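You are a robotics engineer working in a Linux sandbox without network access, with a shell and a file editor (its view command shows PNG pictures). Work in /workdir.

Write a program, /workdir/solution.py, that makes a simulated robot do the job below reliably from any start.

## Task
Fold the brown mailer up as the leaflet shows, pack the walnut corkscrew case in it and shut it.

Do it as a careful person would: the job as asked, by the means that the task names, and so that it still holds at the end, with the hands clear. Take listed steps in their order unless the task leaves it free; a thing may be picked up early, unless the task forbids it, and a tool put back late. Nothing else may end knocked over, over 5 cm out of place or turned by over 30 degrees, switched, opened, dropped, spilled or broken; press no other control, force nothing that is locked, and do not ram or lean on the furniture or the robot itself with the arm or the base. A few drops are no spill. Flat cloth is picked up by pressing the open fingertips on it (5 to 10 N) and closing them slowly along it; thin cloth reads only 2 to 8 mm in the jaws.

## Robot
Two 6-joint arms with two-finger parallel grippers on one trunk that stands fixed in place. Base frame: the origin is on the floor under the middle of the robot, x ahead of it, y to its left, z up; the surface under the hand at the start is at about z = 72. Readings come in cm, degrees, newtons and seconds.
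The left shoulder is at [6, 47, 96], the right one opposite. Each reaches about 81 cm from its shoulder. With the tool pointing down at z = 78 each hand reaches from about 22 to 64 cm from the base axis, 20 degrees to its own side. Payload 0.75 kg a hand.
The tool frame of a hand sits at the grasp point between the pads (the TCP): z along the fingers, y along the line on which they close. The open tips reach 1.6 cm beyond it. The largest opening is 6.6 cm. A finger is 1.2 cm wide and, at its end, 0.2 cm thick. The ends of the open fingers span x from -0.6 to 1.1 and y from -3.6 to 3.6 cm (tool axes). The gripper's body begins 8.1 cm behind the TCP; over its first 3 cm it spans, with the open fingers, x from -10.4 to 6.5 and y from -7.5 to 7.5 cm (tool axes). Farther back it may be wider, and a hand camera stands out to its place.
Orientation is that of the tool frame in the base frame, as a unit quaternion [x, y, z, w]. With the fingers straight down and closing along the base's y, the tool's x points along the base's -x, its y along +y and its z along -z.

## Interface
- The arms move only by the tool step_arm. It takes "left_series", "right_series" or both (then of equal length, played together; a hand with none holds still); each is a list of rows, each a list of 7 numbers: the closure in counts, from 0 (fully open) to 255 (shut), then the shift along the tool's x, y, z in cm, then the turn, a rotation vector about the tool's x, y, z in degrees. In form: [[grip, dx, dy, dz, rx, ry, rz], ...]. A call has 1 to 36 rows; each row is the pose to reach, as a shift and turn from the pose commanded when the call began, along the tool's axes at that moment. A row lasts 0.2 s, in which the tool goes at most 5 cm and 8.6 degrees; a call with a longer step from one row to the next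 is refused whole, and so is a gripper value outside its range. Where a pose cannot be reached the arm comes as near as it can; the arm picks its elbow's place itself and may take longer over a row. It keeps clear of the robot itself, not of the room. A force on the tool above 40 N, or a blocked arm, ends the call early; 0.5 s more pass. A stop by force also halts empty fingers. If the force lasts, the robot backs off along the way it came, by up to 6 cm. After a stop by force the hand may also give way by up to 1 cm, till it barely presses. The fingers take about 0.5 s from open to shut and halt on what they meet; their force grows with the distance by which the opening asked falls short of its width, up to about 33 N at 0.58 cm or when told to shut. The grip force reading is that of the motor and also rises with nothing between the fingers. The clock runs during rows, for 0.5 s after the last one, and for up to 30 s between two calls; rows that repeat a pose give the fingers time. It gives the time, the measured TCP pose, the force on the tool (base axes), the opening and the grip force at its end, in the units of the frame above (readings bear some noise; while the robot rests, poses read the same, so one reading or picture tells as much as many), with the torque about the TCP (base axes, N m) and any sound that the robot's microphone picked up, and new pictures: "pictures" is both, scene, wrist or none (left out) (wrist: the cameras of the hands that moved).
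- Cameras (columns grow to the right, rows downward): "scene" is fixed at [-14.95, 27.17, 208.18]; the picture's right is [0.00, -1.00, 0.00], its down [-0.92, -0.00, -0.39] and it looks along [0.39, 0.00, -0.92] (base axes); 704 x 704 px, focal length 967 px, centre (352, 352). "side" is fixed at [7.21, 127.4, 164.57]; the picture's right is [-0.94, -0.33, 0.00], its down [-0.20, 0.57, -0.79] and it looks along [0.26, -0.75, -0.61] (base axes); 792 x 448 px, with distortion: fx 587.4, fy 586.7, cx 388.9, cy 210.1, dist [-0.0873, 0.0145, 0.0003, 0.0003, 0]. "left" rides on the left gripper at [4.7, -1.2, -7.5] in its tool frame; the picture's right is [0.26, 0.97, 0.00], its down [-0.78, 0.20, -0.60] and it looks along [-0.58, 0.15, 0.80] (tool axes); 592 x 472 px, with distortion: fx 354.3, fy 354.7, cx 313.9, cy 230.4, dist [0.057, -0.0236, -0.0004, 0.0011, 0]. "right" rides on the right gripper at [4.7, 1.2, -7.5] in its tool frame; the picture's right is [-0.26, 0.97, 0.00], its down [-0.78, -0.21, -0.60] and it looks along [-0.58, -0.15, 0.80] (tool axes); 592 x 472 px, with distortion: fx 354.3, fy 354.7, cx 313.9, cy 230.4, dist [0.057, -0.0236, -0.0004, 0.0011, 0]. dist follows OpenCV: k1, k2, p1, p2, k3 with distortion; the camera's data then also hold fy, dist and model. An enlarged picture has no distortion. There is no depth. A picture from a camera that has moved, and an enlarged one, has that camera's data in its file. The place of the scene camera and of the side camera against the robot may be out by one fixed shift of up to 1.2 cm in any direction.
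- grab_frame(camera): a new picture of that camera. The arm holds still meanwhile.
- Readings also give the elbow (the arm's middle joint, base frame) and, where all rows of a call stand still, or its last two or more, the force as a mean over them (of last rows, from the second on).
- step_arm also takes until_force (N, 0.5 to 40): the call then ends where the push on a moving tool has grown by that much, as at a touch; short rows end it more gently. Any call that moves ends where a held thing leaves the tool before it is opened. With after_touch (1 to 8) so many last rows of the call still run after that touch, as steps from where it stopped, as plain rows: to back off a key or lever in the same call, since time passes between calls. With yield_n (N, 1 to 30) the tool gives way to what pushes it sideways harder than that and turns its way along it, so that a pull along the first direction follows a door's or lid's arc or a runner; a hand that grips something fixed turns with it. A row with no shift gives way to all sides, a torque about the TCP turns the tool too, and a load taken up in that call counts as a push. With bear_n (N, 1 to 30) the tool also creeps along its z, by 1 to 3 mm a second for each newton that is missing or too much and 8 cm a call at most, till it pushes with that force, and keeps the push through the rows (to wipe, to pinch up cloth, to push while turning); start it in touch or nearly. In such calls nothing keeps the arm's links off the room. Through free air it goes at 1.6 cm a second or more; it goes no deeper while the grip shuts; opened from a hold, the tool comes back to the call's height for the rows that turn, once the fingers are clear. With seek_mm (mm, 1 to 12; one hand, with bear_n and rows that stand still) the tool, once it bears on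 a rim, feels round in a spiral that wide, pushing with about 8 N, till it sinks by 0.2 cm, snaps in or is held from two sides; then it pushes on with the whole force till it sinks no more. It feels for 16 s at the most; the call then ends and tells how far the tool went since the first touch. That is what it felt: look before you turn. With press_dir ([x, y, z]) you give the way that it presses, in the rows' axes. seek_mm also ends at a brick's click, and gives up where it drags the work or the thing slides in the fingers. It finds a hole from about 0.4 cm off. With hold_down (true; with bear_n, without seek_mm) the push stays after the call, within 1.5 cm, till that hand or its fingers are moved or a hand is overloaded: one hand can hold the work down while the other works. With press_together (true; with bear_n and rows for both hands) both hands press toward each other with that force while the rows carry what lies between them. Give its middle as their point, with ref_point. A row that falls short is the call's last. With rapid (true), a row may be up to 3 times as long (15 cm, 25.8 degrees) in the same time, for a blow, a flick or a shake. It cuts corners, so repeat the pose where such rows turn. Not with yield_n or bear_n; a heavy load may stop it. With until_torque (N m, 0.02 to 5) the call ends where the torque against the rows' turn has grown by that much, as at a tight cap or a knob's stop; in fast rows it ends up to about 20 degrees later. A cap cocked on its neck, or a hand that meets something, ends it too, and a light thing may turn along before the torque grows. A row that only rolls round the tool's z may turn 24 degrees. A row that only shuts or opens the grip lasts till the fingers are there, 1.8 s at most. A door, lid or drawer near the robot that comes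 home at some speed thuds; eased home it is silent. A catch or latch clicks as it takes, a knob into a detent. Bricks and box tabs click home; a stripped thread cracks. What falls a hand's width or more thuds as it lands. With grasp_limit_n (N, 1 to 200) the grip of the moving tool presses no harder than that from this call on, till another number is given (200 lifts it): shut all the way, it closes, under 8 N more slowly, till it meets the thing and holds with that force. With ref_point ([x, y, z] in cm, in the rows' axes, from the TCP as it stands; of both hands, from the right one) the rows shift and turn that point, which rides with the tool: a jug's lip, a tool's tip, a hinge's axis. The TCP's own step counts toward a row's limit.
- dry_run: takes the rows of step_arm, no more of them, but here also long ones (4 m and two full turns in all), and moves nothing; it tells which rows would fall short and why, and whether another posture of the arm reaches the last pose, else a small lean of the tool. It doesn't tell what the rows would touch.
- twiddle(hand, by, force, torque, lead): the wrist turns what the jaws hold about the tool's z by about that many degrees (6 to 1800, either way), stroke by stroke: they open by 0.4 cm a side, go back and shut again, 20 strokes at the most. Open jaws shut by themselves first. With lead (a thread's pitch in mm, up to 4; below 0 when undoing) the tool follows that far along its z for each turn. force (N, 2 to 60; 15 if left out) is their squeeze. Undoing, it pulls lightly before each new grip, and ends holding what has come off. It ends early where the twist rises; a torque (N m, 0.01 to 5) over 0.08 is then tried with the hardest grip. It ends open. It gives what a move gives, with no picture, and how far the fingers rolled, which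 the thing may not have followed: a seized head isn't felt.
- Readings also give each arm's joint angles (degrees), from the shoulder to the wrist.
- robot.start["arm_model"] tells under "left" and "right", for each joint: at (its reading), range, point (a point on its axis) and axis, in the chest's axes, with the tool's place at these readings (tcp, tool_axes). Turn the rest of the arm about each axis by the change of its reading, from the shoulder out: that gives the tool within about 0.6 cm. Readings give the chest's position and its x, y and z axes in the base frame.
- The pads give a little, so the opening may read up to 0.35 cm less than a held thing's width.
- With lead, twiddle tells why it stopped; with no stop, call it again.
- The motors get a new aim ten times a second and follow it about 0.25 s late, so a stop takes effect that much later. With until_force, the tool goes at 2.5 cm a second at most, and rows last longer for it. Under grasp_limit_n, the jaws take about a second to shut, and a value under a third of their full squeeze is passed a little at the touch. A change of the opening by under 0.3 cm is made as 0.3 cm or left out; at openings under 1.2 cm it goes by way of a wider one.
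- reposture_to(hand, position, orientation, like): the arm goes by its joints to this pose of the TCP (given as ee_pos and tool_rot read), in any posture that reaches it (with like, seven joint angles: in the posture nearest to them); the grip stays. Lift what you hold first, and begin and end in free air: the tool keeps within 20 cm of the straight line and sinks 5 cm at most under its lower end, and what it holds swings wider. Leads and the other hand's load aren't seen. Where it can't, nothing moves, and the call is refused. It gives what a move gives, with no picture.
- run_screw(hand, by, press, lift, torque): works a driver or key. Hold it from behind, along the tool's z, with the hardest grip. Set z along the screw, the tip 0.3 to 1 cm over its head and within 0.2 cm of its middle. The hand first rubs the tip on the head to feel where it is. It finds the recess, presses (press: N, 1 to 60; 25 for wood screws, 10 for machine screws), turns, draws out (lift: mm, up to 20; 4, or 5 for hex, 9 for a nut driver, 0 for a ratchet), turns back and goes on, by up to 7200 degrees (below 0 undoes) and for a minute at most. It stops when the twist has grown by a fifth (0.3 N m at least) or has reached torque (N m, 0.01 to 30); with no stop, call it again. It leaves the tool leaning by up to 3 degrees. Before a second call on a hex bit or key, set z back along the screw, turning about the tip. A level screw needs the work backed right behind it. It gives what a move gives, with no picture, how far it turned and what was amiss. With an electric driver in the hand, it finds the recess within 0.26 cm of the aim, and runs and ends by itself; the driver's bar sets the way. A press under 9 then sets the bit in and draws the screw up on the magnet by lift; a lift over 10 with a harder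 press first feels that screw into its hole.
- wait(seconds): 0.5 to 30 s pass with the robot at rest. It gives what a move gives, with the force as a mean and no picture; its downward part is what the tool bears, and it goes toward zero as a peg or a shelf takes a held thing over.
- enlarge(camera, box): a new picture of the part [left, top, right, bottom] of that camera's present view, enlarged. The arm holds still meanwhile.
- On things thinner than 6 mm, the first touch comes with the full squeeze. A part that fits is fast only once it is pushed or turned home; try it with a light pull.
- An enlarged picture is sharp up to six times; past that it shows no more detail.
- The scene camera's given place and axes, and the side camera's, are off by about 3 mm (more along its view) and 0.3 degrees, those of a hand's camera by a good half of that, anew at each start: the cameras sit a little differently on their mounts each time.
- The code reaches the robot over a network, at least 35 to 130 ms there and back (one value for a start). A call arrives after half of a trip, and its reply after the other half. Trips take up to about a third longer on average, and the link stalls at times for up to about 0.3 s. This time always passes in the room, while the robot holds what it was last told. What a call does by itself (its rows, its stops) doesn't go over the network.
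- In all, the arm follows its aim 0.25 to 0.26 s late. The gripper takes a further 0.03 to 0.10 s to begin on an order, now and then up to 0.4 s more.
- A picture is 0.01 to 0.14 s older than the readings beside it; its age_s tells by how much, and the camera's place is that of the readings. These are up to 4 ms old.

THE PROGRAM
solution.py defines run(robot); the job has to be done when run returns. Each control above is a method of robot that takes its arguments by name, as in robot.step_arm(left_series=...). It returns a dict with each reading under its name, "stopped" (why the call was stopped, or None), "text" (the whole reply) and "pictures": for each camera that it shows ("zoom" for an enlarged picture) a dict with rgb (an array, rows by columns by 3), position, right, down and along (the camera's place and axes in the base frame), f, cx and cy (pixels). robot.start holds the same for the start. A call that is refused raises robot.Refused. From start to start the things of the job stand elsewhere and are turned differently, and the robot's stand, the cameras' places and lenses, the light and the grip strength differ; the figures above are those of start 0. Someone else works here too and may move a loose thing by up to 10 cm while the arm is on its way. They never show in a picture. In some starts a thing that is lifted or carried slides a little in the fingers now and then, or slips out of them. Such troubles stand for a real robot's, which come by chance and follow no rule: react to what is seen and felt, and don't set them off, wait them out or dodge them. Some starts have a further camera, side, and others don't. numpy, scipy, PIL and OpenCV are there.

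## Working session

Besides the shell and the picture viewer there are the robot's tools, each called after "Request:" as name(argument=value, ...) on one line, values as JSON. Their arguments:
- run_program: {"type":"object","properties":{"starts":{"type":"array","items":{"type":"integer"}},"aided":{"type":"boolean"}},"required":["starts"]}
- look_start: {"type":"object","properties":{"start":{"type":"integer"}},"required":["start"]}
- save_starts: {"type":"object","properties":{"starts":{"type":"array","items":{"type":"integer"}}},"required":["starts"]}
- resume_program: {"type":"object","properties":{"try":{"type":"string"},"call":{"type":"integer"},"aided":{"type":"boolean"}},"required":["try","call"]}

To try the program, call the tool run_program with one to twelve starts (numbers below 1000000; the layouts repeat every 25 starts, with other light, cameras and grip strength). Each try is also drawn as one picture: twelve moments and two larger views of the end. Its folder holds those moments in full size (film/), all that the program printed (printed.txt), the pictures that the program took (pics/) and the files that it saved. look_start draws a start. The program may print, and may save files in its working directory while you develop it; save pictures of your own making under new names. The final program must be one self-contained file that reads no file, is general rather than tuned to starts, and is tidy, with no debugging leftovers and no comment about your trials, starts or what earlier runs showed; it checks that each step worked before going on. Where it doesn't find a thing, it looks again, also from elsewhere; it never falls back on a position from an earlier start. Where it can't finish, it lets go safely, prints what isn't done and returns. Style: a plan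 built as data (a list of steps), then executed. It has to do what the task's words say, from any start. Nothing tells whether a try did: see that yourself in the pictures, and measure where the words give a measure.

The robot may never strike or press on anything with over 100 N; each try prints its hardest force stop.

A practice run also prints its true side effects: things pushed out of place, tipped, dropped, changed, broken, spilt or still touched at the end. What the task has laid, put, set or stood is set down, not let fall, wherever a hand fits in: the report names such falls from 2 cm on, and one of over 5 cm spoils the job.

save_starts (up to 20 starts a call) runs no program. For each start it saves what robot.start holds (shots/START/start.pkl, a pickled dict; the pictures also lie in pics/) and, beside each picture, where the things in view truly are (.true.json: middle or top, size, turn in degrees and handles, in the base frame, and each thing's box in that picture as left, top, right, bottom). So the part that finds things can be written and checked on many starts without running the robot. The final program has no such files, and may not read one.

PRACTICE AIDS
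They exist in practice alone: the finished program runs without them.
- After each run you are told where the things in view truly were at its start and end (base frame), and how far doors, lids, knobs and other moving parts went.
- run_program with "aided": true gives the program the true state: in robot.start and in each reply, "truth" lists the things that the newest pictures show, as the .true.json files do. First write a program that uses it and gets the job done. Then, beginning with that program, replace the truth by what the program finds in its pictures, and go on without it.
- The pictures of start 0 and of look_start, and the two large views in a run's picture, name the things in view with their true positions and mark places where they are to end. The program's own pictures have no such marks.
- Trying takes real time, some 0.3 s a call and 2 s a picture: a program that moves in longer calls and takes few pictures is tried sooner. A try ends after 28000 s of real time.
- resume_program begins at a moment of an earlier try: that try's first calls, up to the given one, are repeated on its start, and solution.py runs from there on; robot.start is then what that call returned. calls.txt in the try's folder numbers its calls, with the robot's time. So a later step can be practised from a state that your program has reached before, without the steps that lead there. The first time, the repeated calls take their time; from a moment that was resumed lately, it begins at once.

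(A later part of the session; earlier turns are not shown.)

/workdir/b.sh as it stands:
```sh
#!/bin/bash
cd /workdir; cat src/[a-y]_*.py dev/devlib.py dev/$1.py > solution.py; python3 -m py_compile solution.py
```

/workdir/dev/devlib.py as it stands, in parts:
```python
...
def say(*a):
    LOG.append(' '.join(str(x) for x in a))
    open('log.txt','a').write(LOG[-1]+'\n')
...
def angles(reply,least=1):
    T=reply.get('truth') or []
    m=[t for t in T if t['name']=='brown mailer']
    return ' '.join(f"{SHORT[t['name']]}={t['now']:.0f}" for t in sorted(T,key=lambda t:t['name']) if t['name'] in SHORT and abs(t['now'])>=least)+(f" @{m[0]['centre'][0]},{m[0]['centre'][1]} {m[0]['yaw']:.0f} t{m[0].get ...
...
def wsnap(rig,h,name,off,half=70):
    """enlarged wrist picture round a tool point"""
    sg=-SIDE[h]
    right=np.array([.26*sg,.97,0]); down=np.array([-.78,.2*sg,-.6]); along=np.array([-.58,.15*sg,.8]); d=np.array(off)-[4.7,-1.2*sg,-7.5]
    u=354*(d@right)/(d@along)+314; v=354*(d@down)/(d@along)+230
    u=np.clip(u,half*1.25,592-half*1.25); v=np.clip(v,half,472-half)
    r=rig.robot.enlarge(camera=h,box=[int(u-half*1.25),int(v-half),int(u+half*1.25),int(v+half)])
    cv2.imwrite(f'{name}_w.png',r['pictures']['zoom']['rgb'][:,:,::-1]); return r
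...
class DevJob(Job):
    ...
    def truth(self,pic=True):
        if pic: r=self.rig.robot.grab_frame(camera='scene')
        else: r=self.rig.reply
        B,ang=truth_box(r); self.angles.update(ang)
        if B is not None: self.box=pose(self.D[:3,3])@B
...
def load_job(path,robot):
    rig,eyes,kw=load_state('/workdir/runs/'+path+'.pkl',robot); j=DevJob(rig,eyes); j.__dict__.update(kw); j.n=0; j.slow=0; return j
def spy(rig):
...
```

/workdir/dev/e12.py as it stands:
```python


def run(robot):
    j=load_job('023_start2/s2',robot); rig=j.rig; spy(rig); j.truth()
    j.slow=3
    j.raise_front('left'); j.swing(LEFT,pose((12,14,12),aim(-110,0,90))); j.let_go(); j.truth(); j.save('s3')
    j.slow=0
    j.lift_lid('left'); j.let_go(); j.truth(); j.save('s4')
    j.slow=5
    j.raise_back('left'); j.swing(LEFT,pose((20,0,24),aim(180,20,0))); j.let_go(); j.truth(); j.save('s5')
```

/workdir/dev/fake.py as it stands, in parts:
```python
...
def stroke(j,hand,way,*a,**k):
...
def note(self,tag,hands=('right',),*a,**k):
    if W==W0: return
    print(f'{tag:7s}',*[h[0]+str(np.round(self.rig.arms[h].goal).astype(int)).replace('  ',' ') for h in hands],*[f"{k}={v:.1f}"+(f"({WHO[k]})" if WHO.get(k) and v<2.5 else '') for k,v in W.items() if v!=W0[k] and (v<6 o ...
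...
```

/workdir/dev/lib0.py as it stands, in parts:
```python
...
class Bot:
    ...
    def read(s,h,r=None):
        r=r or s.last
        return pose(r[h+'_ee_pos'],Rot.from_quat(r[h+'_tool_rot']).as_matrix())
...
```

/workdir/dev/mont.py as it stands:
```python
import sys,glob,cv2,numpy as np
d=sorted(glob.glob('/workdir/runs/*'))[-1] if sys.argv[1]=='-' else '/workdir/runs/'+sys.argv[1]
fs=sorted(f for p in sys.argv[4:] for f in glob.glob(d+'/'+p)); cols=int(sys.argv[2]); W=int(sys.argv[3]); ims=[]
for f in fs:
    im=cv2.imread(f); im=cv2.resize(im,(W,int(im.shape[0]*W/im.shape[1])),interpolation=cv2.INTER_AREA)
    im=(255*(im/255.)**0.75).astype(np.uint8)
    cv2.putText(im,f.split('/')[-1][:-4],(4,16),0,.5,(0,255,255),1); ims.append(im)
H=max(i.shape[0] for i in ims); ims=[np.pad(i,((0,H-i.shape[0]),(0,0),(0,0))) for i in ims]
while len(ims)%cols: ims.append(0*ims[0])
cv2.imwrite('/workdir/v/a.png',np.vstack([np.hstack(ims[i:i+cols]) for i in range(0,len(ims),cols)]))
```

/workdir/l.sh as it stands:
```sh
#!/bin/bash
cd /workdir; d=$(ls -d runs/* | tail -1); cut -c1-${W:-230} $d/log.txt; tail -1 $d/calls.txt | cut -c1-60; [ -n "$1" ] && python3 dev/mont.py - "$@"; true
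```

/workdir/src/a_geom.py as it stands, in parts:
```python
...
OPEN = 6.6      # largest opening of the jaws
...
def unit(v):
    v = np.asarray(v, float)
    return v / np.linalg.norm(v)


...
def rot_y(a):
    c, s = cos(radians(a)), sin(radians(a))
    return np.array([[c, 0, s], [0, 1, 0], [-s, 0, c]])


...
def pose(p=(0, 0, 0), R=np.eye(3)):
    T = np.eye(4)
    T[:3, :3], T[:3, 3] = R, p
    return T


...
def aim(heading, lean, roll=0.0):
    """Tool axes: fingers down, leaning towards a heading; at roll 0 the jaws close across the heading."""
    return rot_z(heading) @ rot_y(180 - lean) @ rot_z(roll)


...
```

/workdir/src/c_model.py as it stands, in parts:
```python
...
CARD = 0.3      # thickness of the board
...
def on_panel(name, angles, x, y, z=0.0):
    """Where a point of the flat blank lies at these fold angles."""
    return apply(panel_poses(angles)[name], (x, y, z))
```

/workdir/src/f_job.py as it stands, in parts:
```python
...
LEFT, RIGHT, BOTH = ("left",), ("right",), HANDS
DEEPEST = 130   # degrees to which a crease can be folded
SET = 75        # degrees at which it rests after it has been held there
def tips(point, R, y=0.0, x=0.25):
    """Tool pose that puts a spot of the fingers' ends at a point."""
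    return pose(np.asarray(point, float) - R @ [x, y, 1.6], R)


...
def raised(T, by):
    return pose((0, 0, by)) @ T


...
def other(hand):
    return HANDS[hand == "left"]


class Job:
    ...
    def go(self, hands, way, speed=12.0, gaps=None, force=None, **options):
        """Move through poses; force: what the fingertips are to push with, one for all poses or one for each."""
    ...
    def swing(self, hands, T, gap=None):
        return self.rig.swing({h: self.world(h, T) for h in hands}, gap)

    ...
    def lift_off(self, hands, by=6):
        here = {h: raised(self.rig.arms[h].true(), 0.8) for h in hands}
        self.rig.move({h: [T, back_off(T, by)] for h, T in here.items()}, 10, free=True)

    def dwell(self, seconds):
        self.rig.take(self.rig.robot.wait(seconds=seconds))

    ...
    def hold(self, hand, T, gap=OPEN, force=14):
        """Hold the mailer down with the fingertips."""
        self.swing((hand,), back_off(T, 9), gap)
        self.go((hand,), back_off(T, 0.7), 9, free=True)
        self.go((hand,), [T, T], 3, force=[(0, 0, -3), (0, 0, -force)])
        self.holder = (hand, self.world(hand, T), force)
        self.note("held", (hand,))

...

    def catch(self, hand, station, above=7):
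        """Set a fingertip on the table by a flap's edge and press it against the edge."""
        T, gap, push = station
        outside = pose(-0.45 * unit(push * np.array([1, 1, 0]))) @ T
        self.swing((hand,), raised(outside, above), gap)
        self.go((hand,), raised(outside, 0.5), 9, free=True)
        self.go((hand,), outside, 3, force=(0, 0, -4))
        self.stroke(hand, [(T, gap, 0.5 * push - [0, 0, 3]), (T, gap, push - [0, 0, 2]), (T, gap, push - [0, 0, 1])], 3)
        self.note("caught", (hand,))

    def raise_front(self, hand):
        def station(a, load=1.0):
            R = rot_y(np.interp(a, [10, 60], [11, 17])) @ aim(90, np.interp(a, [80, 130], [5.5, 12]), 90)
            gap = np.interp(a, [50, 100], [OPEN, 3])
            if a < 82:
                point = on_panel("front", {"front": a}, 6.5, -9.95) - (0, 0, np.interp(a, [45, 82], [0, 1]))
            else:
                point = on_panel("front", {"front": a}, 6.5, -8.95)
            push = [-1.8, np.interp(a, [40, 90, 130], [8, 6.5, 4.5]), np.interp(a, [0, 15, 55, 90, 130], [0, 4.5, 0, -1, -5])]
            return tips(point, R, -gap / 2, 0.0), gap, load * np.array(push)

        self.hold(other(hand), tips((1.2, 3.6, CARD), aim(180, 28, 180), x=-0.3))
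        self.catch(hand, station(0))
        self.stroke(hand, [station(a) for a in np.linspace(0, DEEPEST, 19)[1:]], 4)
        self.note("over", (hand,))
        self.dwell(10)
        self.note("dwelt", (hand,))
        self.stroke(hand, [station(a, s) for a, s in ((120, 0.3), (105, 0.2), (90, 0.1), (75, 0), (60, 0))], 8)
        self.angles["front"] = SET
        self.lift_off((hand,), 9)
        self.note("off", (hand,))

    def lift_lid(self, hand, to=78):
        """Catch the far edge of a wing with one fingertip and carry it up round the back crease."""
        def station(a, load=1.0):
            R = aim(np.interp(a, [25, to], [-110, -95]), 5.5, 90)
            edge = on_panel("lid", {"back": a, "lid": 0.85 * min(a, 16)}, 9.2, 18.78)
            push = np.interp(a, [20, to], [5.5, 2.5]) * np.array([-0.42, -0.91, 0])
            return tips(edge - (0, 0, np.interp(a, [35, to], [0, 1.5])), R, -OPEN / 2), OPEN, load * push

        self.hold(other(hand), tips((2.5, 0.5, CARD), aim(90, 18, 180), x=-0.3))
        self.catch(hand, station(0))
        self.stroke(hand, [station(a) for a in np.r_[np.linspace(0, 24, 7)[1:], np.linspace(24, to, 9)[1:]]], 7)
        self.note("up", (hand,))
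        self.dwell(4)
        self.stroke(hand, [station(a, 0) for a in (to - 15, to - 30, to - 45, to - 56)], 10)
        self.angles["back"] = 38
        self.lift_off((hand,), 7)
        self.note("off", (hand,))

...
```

```bash
cd /workdir && grep " wait" runs/028_start2/calls.txt; cat > dev/e13.py <<'EOF'


def run(robot):
    j=load_job('028_start2/s3',robot); rig=j.rig; spy(rig); j.truth()
    hand='left'
    def station(a, load=1.0):
        R = aim(-110, 5.5, 90)
        edge = on_panel("lid", {"back": a, "lid": 0.85 * min(a, 16)}, 9.2, 18.78)
        return tips(edge, R, -OPEN / 2), OPEN, load * 5.5 * np.array([-0.42, -0.91, 0])
    j.hold('right', tips((2.5, 0.5, CARD), aim(90, 18, 180), x=-0.3))
    T,gap,push=station(0)
    def pic(n): j.aimed=T; j.note(n,LEFT); wsnap(rig,hand,n,[.25,3.3,1.6],45)
    outside = pose(-1.0 * unit(push)) @ T
    j.swing(LEFT, raised(outside, 7), gap); j.go(LEFT, raised(outside, 0.5), 9, free=True); pic('a0')
    j.go(LEFT, outside, 3, force=(0, 0, -4)); pic('a1')
    j.stroke(hand,[(T,gap,(0,0,-2.5))],3); pic('a2')
    j.stroke(hand,[(T,gap,push-[0,0,2])],3); pic('a3')
    for k,a in enumerate((0.7,1.5,3,6,10)):
        T=station(a)[0]; j.stroke(hand,[station(a)],3); pic(f'b{k}'); say(angles(rig.reply,.3))
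EOF
./b.sh e13 && python3 dev/fake.py | tail -1
```

```text
40 63.1 s wait
49 76.1 s wait
64 111.9 s wait
71 124.5 s wait
81 153.0 s wait
86 160.5 s wait
96 193.4 s wait
103 203.7 s wait
b4      l[ 39 56 54  6 75 -39] hh=5.0 low=5.0 plat=5.5 fing=0.1(left wing) Hcard=4.1
```

Request:
resume_program(try="028_start2", call=71, aided=true)

```text
start 2: the program ran to its end; ended at 150 s after 24 calls; force stops 0; side effects: mailer is still touched; mailer left dust is still touched; picture: runs/029_start2/film.png
truly, at the start (base frame, cm): brown mailer middle [29.2, 1.5, 72.1], turned -78.0 degrees; walnut corkscrew case middle [58.2, -10.7, 73.4], turned 57.0 degrees; brown mailer inside top [29.6, 1.6, 72.3], turned -78.0 degrees; brown mailer right inner wall middle [32.7, -14.8, 72.1], turned to 0.0 degrees (shut 90.0, open 0.0); brown mailer right wall top middle [32.1, -12.2, 72.1], turned to 0.0 degrees (shut 90.0, open 0.0); brown mailer left lid wing middle [42.0, 13.9, 72.1], turned to 0.0 degrees (shut 90.0, open 0.0); brown mailer left back ear middle [34.2, 13.5, 72.1], turned to 0.0 degrees (shut 90.0, open 0.0); brown mailer right outer wall middle [31.6, -9.5, 72.1], turned to -0.0 degrees (shut 90.0, open 0.0); brown mailer right back ear middle [38.7, -7.4, 72.1], turned to 0.0 degrees (shut 90.0, open 0.0); brown mailer lid middle [43.8, 4.6, 72.1], turned to -0.0 degrees (shut 90.0, open 0.0); brown mailer back wall middle [36.6, 3.1, 72.1], turned to -0.0 degrees (shut 90.0, open 0.0); brown mailer tuck flap middle [50.7, 6.1, 72.1], turned to 0.0 degrees (shut 90.0, open 0.0); brown mailer left outer wall middle [26.9, 12.5, 72.1], turned to -0.0 degrees (shut 90.0, open 0.0); brown mailer right front ear middle [24.2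, -10.5, 72.1], turned to -0.0 degrees (shut 90.0, open 0.0); brown mailer right lid wing middle [45.9, -4.5, 72.1], turned to 0.0 degrees (shut 90.0, open 0.0); brown mailer left wall top middle [26.3, 15.2, 72.1], turned to -0.0 degrees (shut 90.0, open 0.0)
truly, at the end (base frame, cm): brown mailer middle [34.3, 4.2, 72.1], turned -86.0 degrees; walnut corkscrew case middle [58.2, -10.7, 73.4], turned 57.0 degrees; brown mailer inside top [34.7, 4.2, 72.3], turned -86.0 degrees; brown mailer left lid wing middle [48.3, 14.6, 74.5], turned to 4.8 degrees (shut 90.0, open 0.0); brown mailer back wall middle [41.8, 4.7, 72.5], turned to 8.9 degrees (shut 90.0, open 0.0); brown mailer front wall middle [26.8, 3.6, 72.2], turned to 0.1 degrees (shut 90.0, open 0.0); brown mailer lid middle [49.0, 5.2, 74.3], turned to 7.3 degrees (shut 90.0, open 0.0); brown mailer right outer wall middle [35.1, -7.0, 72.2], turned to 0.1 degrees (shut 90.0, open 0.0); brown mailer left back ear middle [40.9, 15.4, 72.5], turned to 0.4 degrees (shut 90.0, open 0.0); brown mailer tuck flap middle [55.7, 5.7, 76.3], turned to -0.0 degrees (shut 90.0, open 0.0); brown mailer right back ear middle [42.5, -6.0, 72.5], turned to 0.3 degrees (shut 90.0, open 0.0); brown mailer right front ear middle [27.7, -7.0, 72.2], turned to 0.0 degrees (shut 90.0, open 0.0); brown mailer right wall top middle [35.3, -9.8, 72.2], turned to 0.5 degrees (shut 90.0, open 0.0); brown mailer left outer wall middle [33.5, 15.4, 72.2], turned to 0.2 degrees (shut 90.0, open 0.0); brown mailer right inner wall middle [35.5, -12.4, 72.2], turned to 0.0 degrees (shut 90.0, open 0.0); brown mailer left front ear middle [26.1, 14.3, 72.2], turned to 0.2 degrees (shut 90.0, open 0.0)
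truly, parts that move: brown mailer right inner wall turns from 90 (shut) to 0 (open) degrees: 0 at the start, 0 to 0 on the way, 0 at the end; brown mailer right wall top turns from 90 (shut) to 0 (open) degrees: 0 at the start, 0 to 0.6 on the way, 0.5 at the end; brown mailer left lid wing turns from 90 (shut) to 0 (open) degrees: 0 at the start, -0.1 to 4.8 on the way, 4.8 at the end; brown mailer left back ear turns from 90 (shut) to 0 (open) degrees: 0 at the start, 0 to 0.4 on the way, 0.4 at the end; brown mailer right outer wall turns from 90 (shut) to 0 (open) degrees: -0 at the start, -0 to 0.1 on the way, 0.1 at the end; brown mailer right back ear turns from 90 (shut) to 0 (open) degrees: 0 at the start, 0 to 0.3 on the way, 0.3 at the end; brown mailer lid turns from 90 (shut) to 0 (open) degrees: -0 at the start, -0 to 7.3 on the way, 7.3 at the end; brown mailer back wall turns from 90 (shut) to 0 (open) degrees: -0 at the start, -0 to 8.9 on the way, 8.9 at the end
```

```bash
cd /workdir && ./l.sh 3 380 '*_w.png'
```

```text
137s held R miss(-0.0 -0.2 -0.1) g6.6 F16  @34.5,4.4 -86 t0  
140s a0 L miss(-0.5 0.7 0.4) g6.6 F19 H(-0.0 -0.2 -0.1) F15  @34.5,4.3 -87 t0  
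141s a1 L miss(-0.4 1.0 -0.0) g6.5 F11 H(0.0 -0.2 -0.1) F16  @34.5,4.3 -87 t0  
142s a2 L miss(-0.4 0.6 -0.0) g6.6 F23 H(0.0 -0.2 -0.1) F16  @34.5,4.3 -87 t0  
144s a3 L miss(-0.1 -0.1 0.1) g6.6 F9 H(-0.1 -0.0 -0.0) F10  @34.5,4.3 -86 t0  
145s b0 L miss(-0.2 -0.4 -0.1) g6.6 F9 H(-0.1 0.0 -0.1) F9  @34.3,4.2 -86 t0  
lbe=0 rbe=0 rt=0 @34.3,4.2 -86 t0
146s b1 L miss(-0.2 -0.4 -0.3) g6.6 F24 H(-0.1 0.0 -0.1) F10  @34.3,4.2 -86 t0  
B=0 lbe=0 rbe=0 rt=0 @34.3,4.2 -86 t0
147s b2 L miss(-0.2 -0.4 -0.4) g6.6 F23 H(-0.1 0.0 -0.0) F12  @34.3,4.2 -86 t0  
B=2 lbe=0 lid=1 rbe=0 rt=0 @34.3,4.2 -86 t0
149s b3 L miss(-0.1 -0.3 -0.3) g6.6 F26 H(-0.1 0.0 -0.0) F10 B=5 lw=2 lid=4 @34.3,4.2 -86 t0  
B=5 lbe=0 lw=2 lid=4 rbe=0 rt=0 @34.3,4.2 -86 t0
150s b4 L miss(-0.1 -0.3 -0.2) g6.6 F24 H(-0.1 0.0 -0.0) F10 B=9 lw=5 lid=7 @34.3,4.2 -86 t0  
B=9 lbe=0 lw=5 lid=7 rbe=0 rt=0 @34.3,4.2 -86 t0
95 150.1 s enlarge
```

View /workdir/v/a.png

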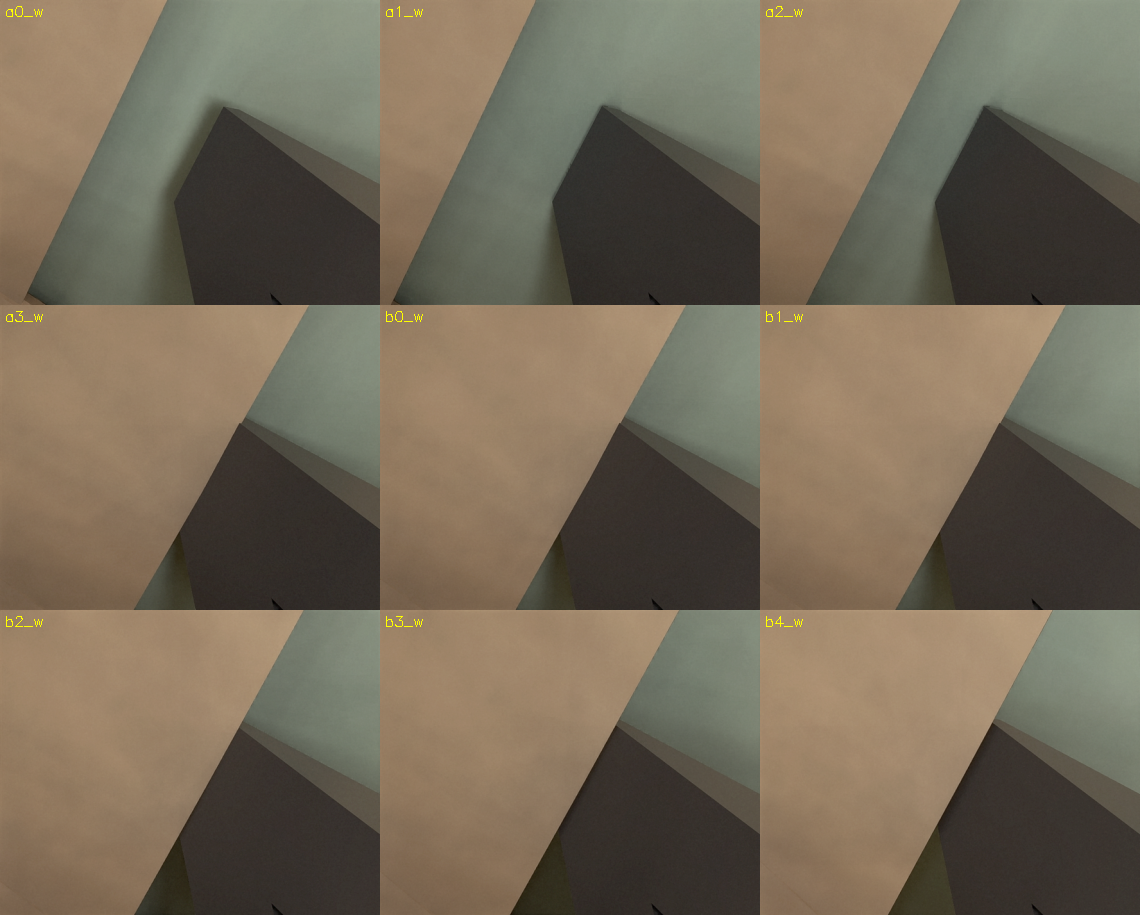

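```bash
cd /workdir && python3 - <<'EOF'
s=open('/workdir/src/f_job.py').read()
a=s.index("    def catch(self"); b=s.index("    def lift_lid(self")
s=s[:a]+'''    def catch(self, hand, station, above=7):
        """Set a fingertip on the table by a flap's edge and press it against the edge."""
        T, gap, push = station
        outside = pose(-1.0 * unit(push * np.array([1, 1, 0]))) @ T
        self.swing((hand,), raised(outside, above), gap)
        self.go((hand,), raised(outside, 0.5), 9, free=True)
        self.go((hand,), outside, 3, force=(0, 0, -4))
        self.stroke(hand, [(T, gap, 0.4 * push - [0, 0, 2.5])] + [(T, gap, push - [0, 0, 2])] * 3, 3)
        self.note("caught", (hand,))

    def start_front(self, hand, tilt=53):
        """Pinch the front wall between its crease and its edge, and tilt the hand."""
        hands, wide, press = (hand,), 6.2, (0, 0, -10)

        def pinned(angle, gap, inside=0.0):
            return tips((4.5, inside - 5.15, CARD), aim(90, -angle, 90), gap / 2 + 0.2)

        T = pinned(-2.5, wide, 0.75)
        self.swing(hands, raised(T, 7), wide)
        self.go(hands, raised(T, 0.5), 9, free=True)
        self.go(hands, T, 3, force=(0, 0, -5))
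        self.go(hands, [pinned(-2.5, 4.45)] * 5, 3, 0, force=press, grasp_limit_n=20)
        self.note("pinched", hands)
        gap = self.rig.arms[hand].gap
        self.go(hands, [pinned(a, gap) for a in np.linspace(-2.5, tilt, 7)[1:]], 6, force=press)
        self.note("tilted", hands)
        self.dwell(4)
        self.go(hands, [pinned(a, gap) for a in (42, 30)], 6, force=press)
        self.note("eased", hands)
        self.go(hands, [pinned(30, 5.5, 0.2)] * 3, 3, 5.5, force=(0, 0, -2), grasp_limit_n=200)
        self.note("opened", hands)
        self.go(hands, [raised(pinned(30, 5.5), 1), raised(pinned(15, 5.5), 7)], 9, OPEN, free=True)
        self.angles["front"] = 26
        self.note("off", hands)

    def raise_front(self, hand):
        def station(a, load=1.0):
            R = rot_y(16) @ aim(90, np.interp(a, [80, 130], [5.5, 12]), 90)
            gap = np.interp(a, [50, 100], [OPEN, 3])
            if a < 82:
                point = on_panel("front", {"front": a}, 6, -9.95) - (0, 0, 1.1)
            else:
                point = on_panel("front", {"front": a}, 6, -8.85)
            push = np.interp(a, [25, 50, 62, 90, 130], [1, 4, 6.5, 6, 4.5]) * np.array([-0.25, 1, 0])
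            return tips(point, R, -gap / 2, 0.0), gap, load * (push + [0, 0, np.interp(a, [80, 130], [0, -4.5])])

        self.hold(other(hand), tips((1.2, 3.6, CARD), aim(180, 28, 180), x=-0.3))
        T = pose((0, -1.2, 0)) @ station(25)[0]
        self.swing((hand,), raised(T, 6), OPEN)
        self.go((hand,), T, 9, free=True)
        self.stroke(hand, [station(a) for a in np.linspace(25, DEEPEST, 15)], 4)
        self.note("over", (hand,))
        self.dwell(10)
        self.note("dwelt", (hand,))
        self.stroke(hand, [station(a, s) for a, s in ((120, 0.3), (105, 0.2), (90, 0.1), (75, 0), (62, 0))], 8)
        self.angles["front"] = SET
        self.lift_off((hand,), 9)
        self.note("off", (hand,))

'''+s[b:]
s=s.replace("[5.5, 2.5]) * np.array([-0.42","[6.5, 2.5]) * np.array([-0.42")
open('/workdir/src/f_job.py','w').write(s)
s=open('dev/e12.py').read()
s=s.replace("    j.slow=3\n","    j.start_front('left'); j.truth()\n    j.slow=5\n")
open('dev/e12.py','w').write(s)
EOF
./b.sh e12 && python3 dev/fake.py
```

```text
pinched l[ 62 39 100 -5 44 151] plat=3.7
FAILED the left hand cannot reach [30.7  8.5 73.4]Traceback (most recent call last):
  File "/workdir/solution.py", line 715, in start_front
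    self.go(hands, [pinned(a, gap) for a in np.linspace(-2.5, tilt, 7)[1:]], 6, force=press)
    ~~~~~~~^^^^^^^^^^^^^^^^^^^^^^^^^^^^^^^^^^^^^^^^^^^^^^^^^^^^^^^^^^^^^^^^^^^^^^^^^^^^^^^^^
  File "/workdir/solution.py", line 622, in go
    ways = {h: [self.rig.arms[h].loaded(self.world(h, T), self.box[:3, :3] @ (F * [SIDE[h], 1, 1]))
                ~~~~~~~~~~~~~~~~~~~~~~~^^^^^^^^^^^^^^^^^^^^^^^^^^^^^^^^^^^^^^^^^^^^^^^^^^^^^^^^^^^^
  File "/workdir/solution.py", line 149, in loaded
    q = self.reach(T)
  File "/workdir/solution.py", line 185, in reach
    raise Failed(f"the {self.hand} hand cannot reach {np.round(T[:3, 3], 1)}")
solution.Failed: the left hand cannot reach [30.7  8.5 73.4]
```

Request:
resume_program(try="023_start2", call=49, aided=true)

```text
start 2: the program ran to its end; ended at 217 s after 58 calls; force stops 0; side effects: none; picture: runs/030_start2/film.png
truly, at the start (base frame, cm): brown mailer middle [29.2, 1.5, 72.1], turned -78.0 degrees; walnut corkscrew case middle [58.2, -10.7, 73.4], turned 57.0 degrees; brown mailer inside top [29.6, 1.6, 72.3], turned -78.0 degrees; brown mailer right inner wall middle [32.7, -14.8, 72.1], turned to 0.0 degrees (shut 90.0, open 0.0); brown mailer right wall top middle [32.1, -12.2, 72.1], turned to 0.0 degrees (shut 90.0, open 0.0); brown mailer left lid wing middle [42.0, 13.9, 72.1], turned to 0.0 degrees (shut 90.0, open 0.0); brown mailer left back ear middle [34.2, 13.5, 72.1], turned to 0.0 degrees (shut 90.0, open 0.0); brown mailer right outer wall middle [31.6, -9.5, 72.1], turned to -0.0 degrees (shut 90.0, open 0.0); brown mailer right back ear middle [38.7, -7.4, 72.1], turned to 0.0 degrees (shut 90.0, open 0.0); brown mailer lid middle [43.8, 4.6, 72.1], turned to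 -0.0 degrees (shut 90.0, open 0.0); brown mailer back wall middle [36.6, 3.1, 72.1], turned to -0.0 degrees (shut 90.0, open 0.0); brown mailer tuck flap middle [50.7, 6.1, 72.1], turned to 0.0 degrees (shut 90.0, open 0.0); brown mailer left outer wall middle [26.9, 12.5, 72.1], turned to -0.0 degrees (shut 90.0, open 0.0); brown mailer right front ear middle [24.2, -10.5, 72.1], turned to -0.0 degrees (shut 90.0, open 0.0); brown mailer right lid wing middle [45.9, -4.5, 72.1], turned to 0.0 degrees (shut 90.0, open 0.0); brown mailer left wall top middle [26.3, 15.2, 72.1], turned to -0.0 degrees (shut 90.0, open 0.0)
truly, at the end (base frame, cm): brown mailer middle [34.5, 2.8, 72.2], turned -83.0 degrees; walnut corkscrew case middle [58.2, -10.7, 73.4], turned 57.0 degrees; brown mailer inside top [34.9, 2.8, 72.3], turned -83.0 degrees; brown mailer right inner wall middle [36.5, -13.7, 72.1], turned to 0.4 degrees (shut 90.0, open 0.0); brown mailer right wall top middle [36.2, -11.1, 72.2], turned to -0.4 degrees (shut 90.0, open 0.0); brown mailer right lid wing middle [42.6, -5.7, 81.9], turned to 0.1 degrees (shut 90.0, open 0.0); brown mailer right back ear middle [41.4, -7.2, 74.4], turned to -1.4 degrees (shut 90.0, open 0.0); brown mailer right outer wall middle [35.9, -8.4, 72.2], turned to 0.0 degrees (shut 90.0, open 0.0); brown mailer right front ear middle [30.2, -8.5, 74.4], turned to -0.1 degrees (shut 90.0, open 0.0); brown mailer left lid wing middle [40.3, 13.0, 81.9], turned to 1.2 degrees (shut 90.0, open 0.0); brown mailer lid middle [41.5, 3.6, 81.8], turned to 1.4 degrees (shut 90.0, open 0.0); brown mailer tuck flap middle [42.6, 3.8, 88.7], turned to 1.0 degrees (shut 90.0, open 0.0); brown mailer back wall middle [40.1, 3.5, 74.5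], turned to 78.6 degrees (shut 90.0, open 0.0); brown mailer front wall middle [28.9, 2.1, 74.5], turned to 77.3 degrees (shut 90.0, open 0.0); brown mailer left inner wall middle [32.6, 19.3, 72.2], turned to -0.0 degrees (shut 90.0, open 0.0); brown mailer left front ear middle [27.7, 12.7, 74.4], turned to -0.0 degrees (shut 90.0, open 0.0)
truly, parts that move: brown mailer right inner wall turns from 90 (shut) to 0 (open) degrees: 0 at the start, 0 to 0.7 on the way, 0.4 at the end; brown mailer right wall top turns from 90 (shut) to 0 (open) degrees: 0 at the start, -0.6 to 0.6 on the way, -0.4 at the end; brown mailer left lid wing turns from 90 (shut) to 0 (open) degrees: 0 at the start, 0 to 3.8 on the way, 1.2 at the end; brown mailer left back ear turns from 90 (shut) to 0 (open) degrees: 0 at the start, -1.4 to 0.2 on the way, -1.4 at the end; brown mailer right outer wall turns from 90 (shut) to 0 (open) degrees: -0 at the start, -0.1 to 0.9 on the way, 0 at the end; brown mailer right back ear turns from 90 (shut) to 0 (open) degrees: 0 at the start, -1.5 to 0.4 on the way, -1.4 at the end; brown mailer lid turns from 90 (shut) to 0 (open) degrees: -0 at the start, -1.1 to 10 on the way, 1.4 at the end; brown mailer back wall turns from 90 (shut) to 0 (open) degrees: -0 at the start, -0.6 to 135.5 on the way, 78.6 at the end
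```

```bash
cd /workdir && ./l.sh
```

```text
85s pinched L miss(-0.0 -0.0 -0.0) g4.5 F16  @34.6,4.4 -87 t0  
88s tilted L miss(-0.1 0.1 -0.0) g4.4 F30 F=54 @34.6,4.4 -87 t0  
94s eased L miss(-0.1 0.5 -0.5) g1.1 F13 F=22 @34.6,4.3 -87 t0  
96s opened L miss(0.2 0.2 0.2) g5.5 F7 F=20 @35.9,4.2 -85 t0  
98s off F=22 @35.9,4.2 -85 t0  
106s held R miss(0.3 0.1 -0.2) g6.6 F17 F=22 @35.9,4.2 -85 t0  
112s k0 L miss(0.4 -0.1 0.1) g6.3 F8 H(0.4 -0.1 -0.1) F16 F=53 @35.8,4.1 -85 t0  
113s k5 L miss(0.4 0.4 0.1) g3.6 F8 H(0.4 -0.2 -0.1) F18 F=99 @35.8,4.1 -85 t1  
115s k10 L miss(0.3 0.1 0.2) g3.0 F11 H(0.4 -0.2 -0.1) F20 F=129 @35.8,4.2 -85 t0  
115s over L miss(0.3 0.1 0.2) g3.0 F11 H(0.4 -0.2 -0.1) F20 F=129 @35.8,4.2 -85 t0  
126s dwelt L miss(0.3 0.3 0.1) g3.1 F8 H(0.4 -0.2 -0.1) F18 F=132 @35.8,4.2 -85 t0  
129s off H(0.5 -0.2 -0.2) F16 F=78 @35.8,4.2 -85 t0  
saved s3 t 137.7
150s held R miss(0.0 -0.2 -0.1) g6.6 F15 F=78 @35.7,4.1 -86 t0  
157s caught L miss(0.0 -0.5 0.1) g6.6 F9 H(-0.0 0.1 -0.0) F12 F=78 @35.4,3.8 -85 t0  
161s up L miss(0.5 -0.4 0.0) g6.6 F17 H(0.2 0.2 -0.1) F15 B=75 F=77 lw=4 lid=10 @34.8,3.0 -83 t0  
170s off H(0.2 0.1 -0.1) F17 B=37 F=77 @34.7,3.0 -83 t0  
saved s4 t 173.4
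186s held R miss(0.2 -0.0 -0.2) g6.6 F17 B=37 F=77 @34.6,2.9 -83 t0  
192s k0 L miss(0.2 -0.3 0.1) g6.6 F20 H(0.2 -0.0 -0.2) F17 B=64 F=77 lid=5 @34.6,2.9 -83 t0  
194s k5 L miss(0.1 -0.3 -0.0) g5.0 F18 H(0.2 -0.0 -0.2) F16 B=101 F=77 lid=8 @34.6,2.9 -83 t0  
196s k10 L miss(-0.1 -0.1 -0.1) g4.0 F6 H(0.2 -0.0 -0.2) F16 B=135 F=77 lid=9 @34.6,2.9 -83 t0  
196s over L miss(-0.1 -0.1 -0.1) g4.0 F6 H(0.2 -0.0 -0.2) F16 B=135 F=77 lid=9 @34.6,2.9 -83 t0  
206s dwelt L miss(-0.2 -0.2 -0.3) g4.0 F4 H(0.2 -0.0 -0.2) F17 B=136 F=77 lid=9 @34.6,2.9 -83 t0  
209s k0 L miss(-0.1 0.1 -0.1) g6.0 F15 H(0.2 -0.0 -0.2) F16 B=79 F=77 @34.6,2.9 -83 t0  
210s k5 L miss(-0.1 0.1 -0.2) g6.6 F18 H(0.2 -0.0 -0.2) F15 B=79 F=77 @34.6,2.9 -83 t0  
211s off H(0.2 -0.0 -0.2) F16 B=79 F=77 @34.6,2.9 -83 t0  
saved s5 t 216.6
107 216.6 s wait
```

```bash
cd /workdir && ls && ls src dev runs && cat b.sh l.sh && wc -l src/* dev/*.py
```

```text
__pycache__
b.sh
dev
l.sh
pics
runs
shots
solution.py
src
start0
state
v
dev:
devlib.py
e1.py
e10.py
e11.py
e12.py
e13.py
e2.py
e3.py
e4.py
e5.py
e6.py
e7.py
e8.py
e9.py
f_job_old.py
f_job_ratchet.py
fake.py
fit0.py
fit1.py
fit2.py
fric.py
lib0.py
mont.py
stiff.py
t1.py
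t2.py
t3.py
u.py

runs:
003_start0
004_start0
005_start0
005_start18
006_start0
007_start0
008_start0
009_start0
010_start0
011_start0
012_start0
013_start0
014_start2
015_start2
016_start2
017_start2
018_start2
019_start18
019_start2
020_start2
021_start2
022_start2
023_start2
024_start2
025_start2
026_start2
027_start2
028_start2
029_start2
030_start2

src:
a_geom.py
b_arm.py
c_model.py
d_see.py
e_eyes.py
f_job.py
#!/bin/bash
cd /workdir; cat src/[a-y]_*.py dev/devlib.py dev/$1.py > solution.py; python3 -m py_compile solution.py
#!/bin/bash
cd /workdir; d=$(ls -d runs/* | tail -1); cut -c1-${W:-230} $d/log.txt; tail -1 $d/calls.txt | cut -c1-60; [ -n "$1" ] && python3 dev/mont.py - "$@"; true
   90 src/a_geom.py
  174 src/b_arm.py
   53 src/c_model.py
  139 src/d_see.py
  116 src/e_eyes.py
  245 src/f_job.py
   86 dev/devlib.py
   13 dev/e1.py
    7 dev/e10.py
   26 dev/e11.py
   11 dev/e12.py
   19 dev/e13.py
   23 dev/e2.py
   18 dev/e3.py
   26 dev/e4.py
   16 dev/e5.py
   27 dev/e6.py
   20 dev/e7.py
   10 dev/e8.py
   13 dev/e9.py
  135 dev/f_job_old.py
  174 dev/f_job_ratchet.py
   70 dev/fake.py
   58 dev/fit0.py
   32 dev/fit1.py
   26 dev/fit2.py
   10 dev/fric.py
   64 dev/lib0.py
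   10 dev/mont.py
   17 dev/stiff.py
    9 dev/t1.py
   23 dev/t2.py
   11 dev/t3.py
   20 dev/u.py
 1791 total
```

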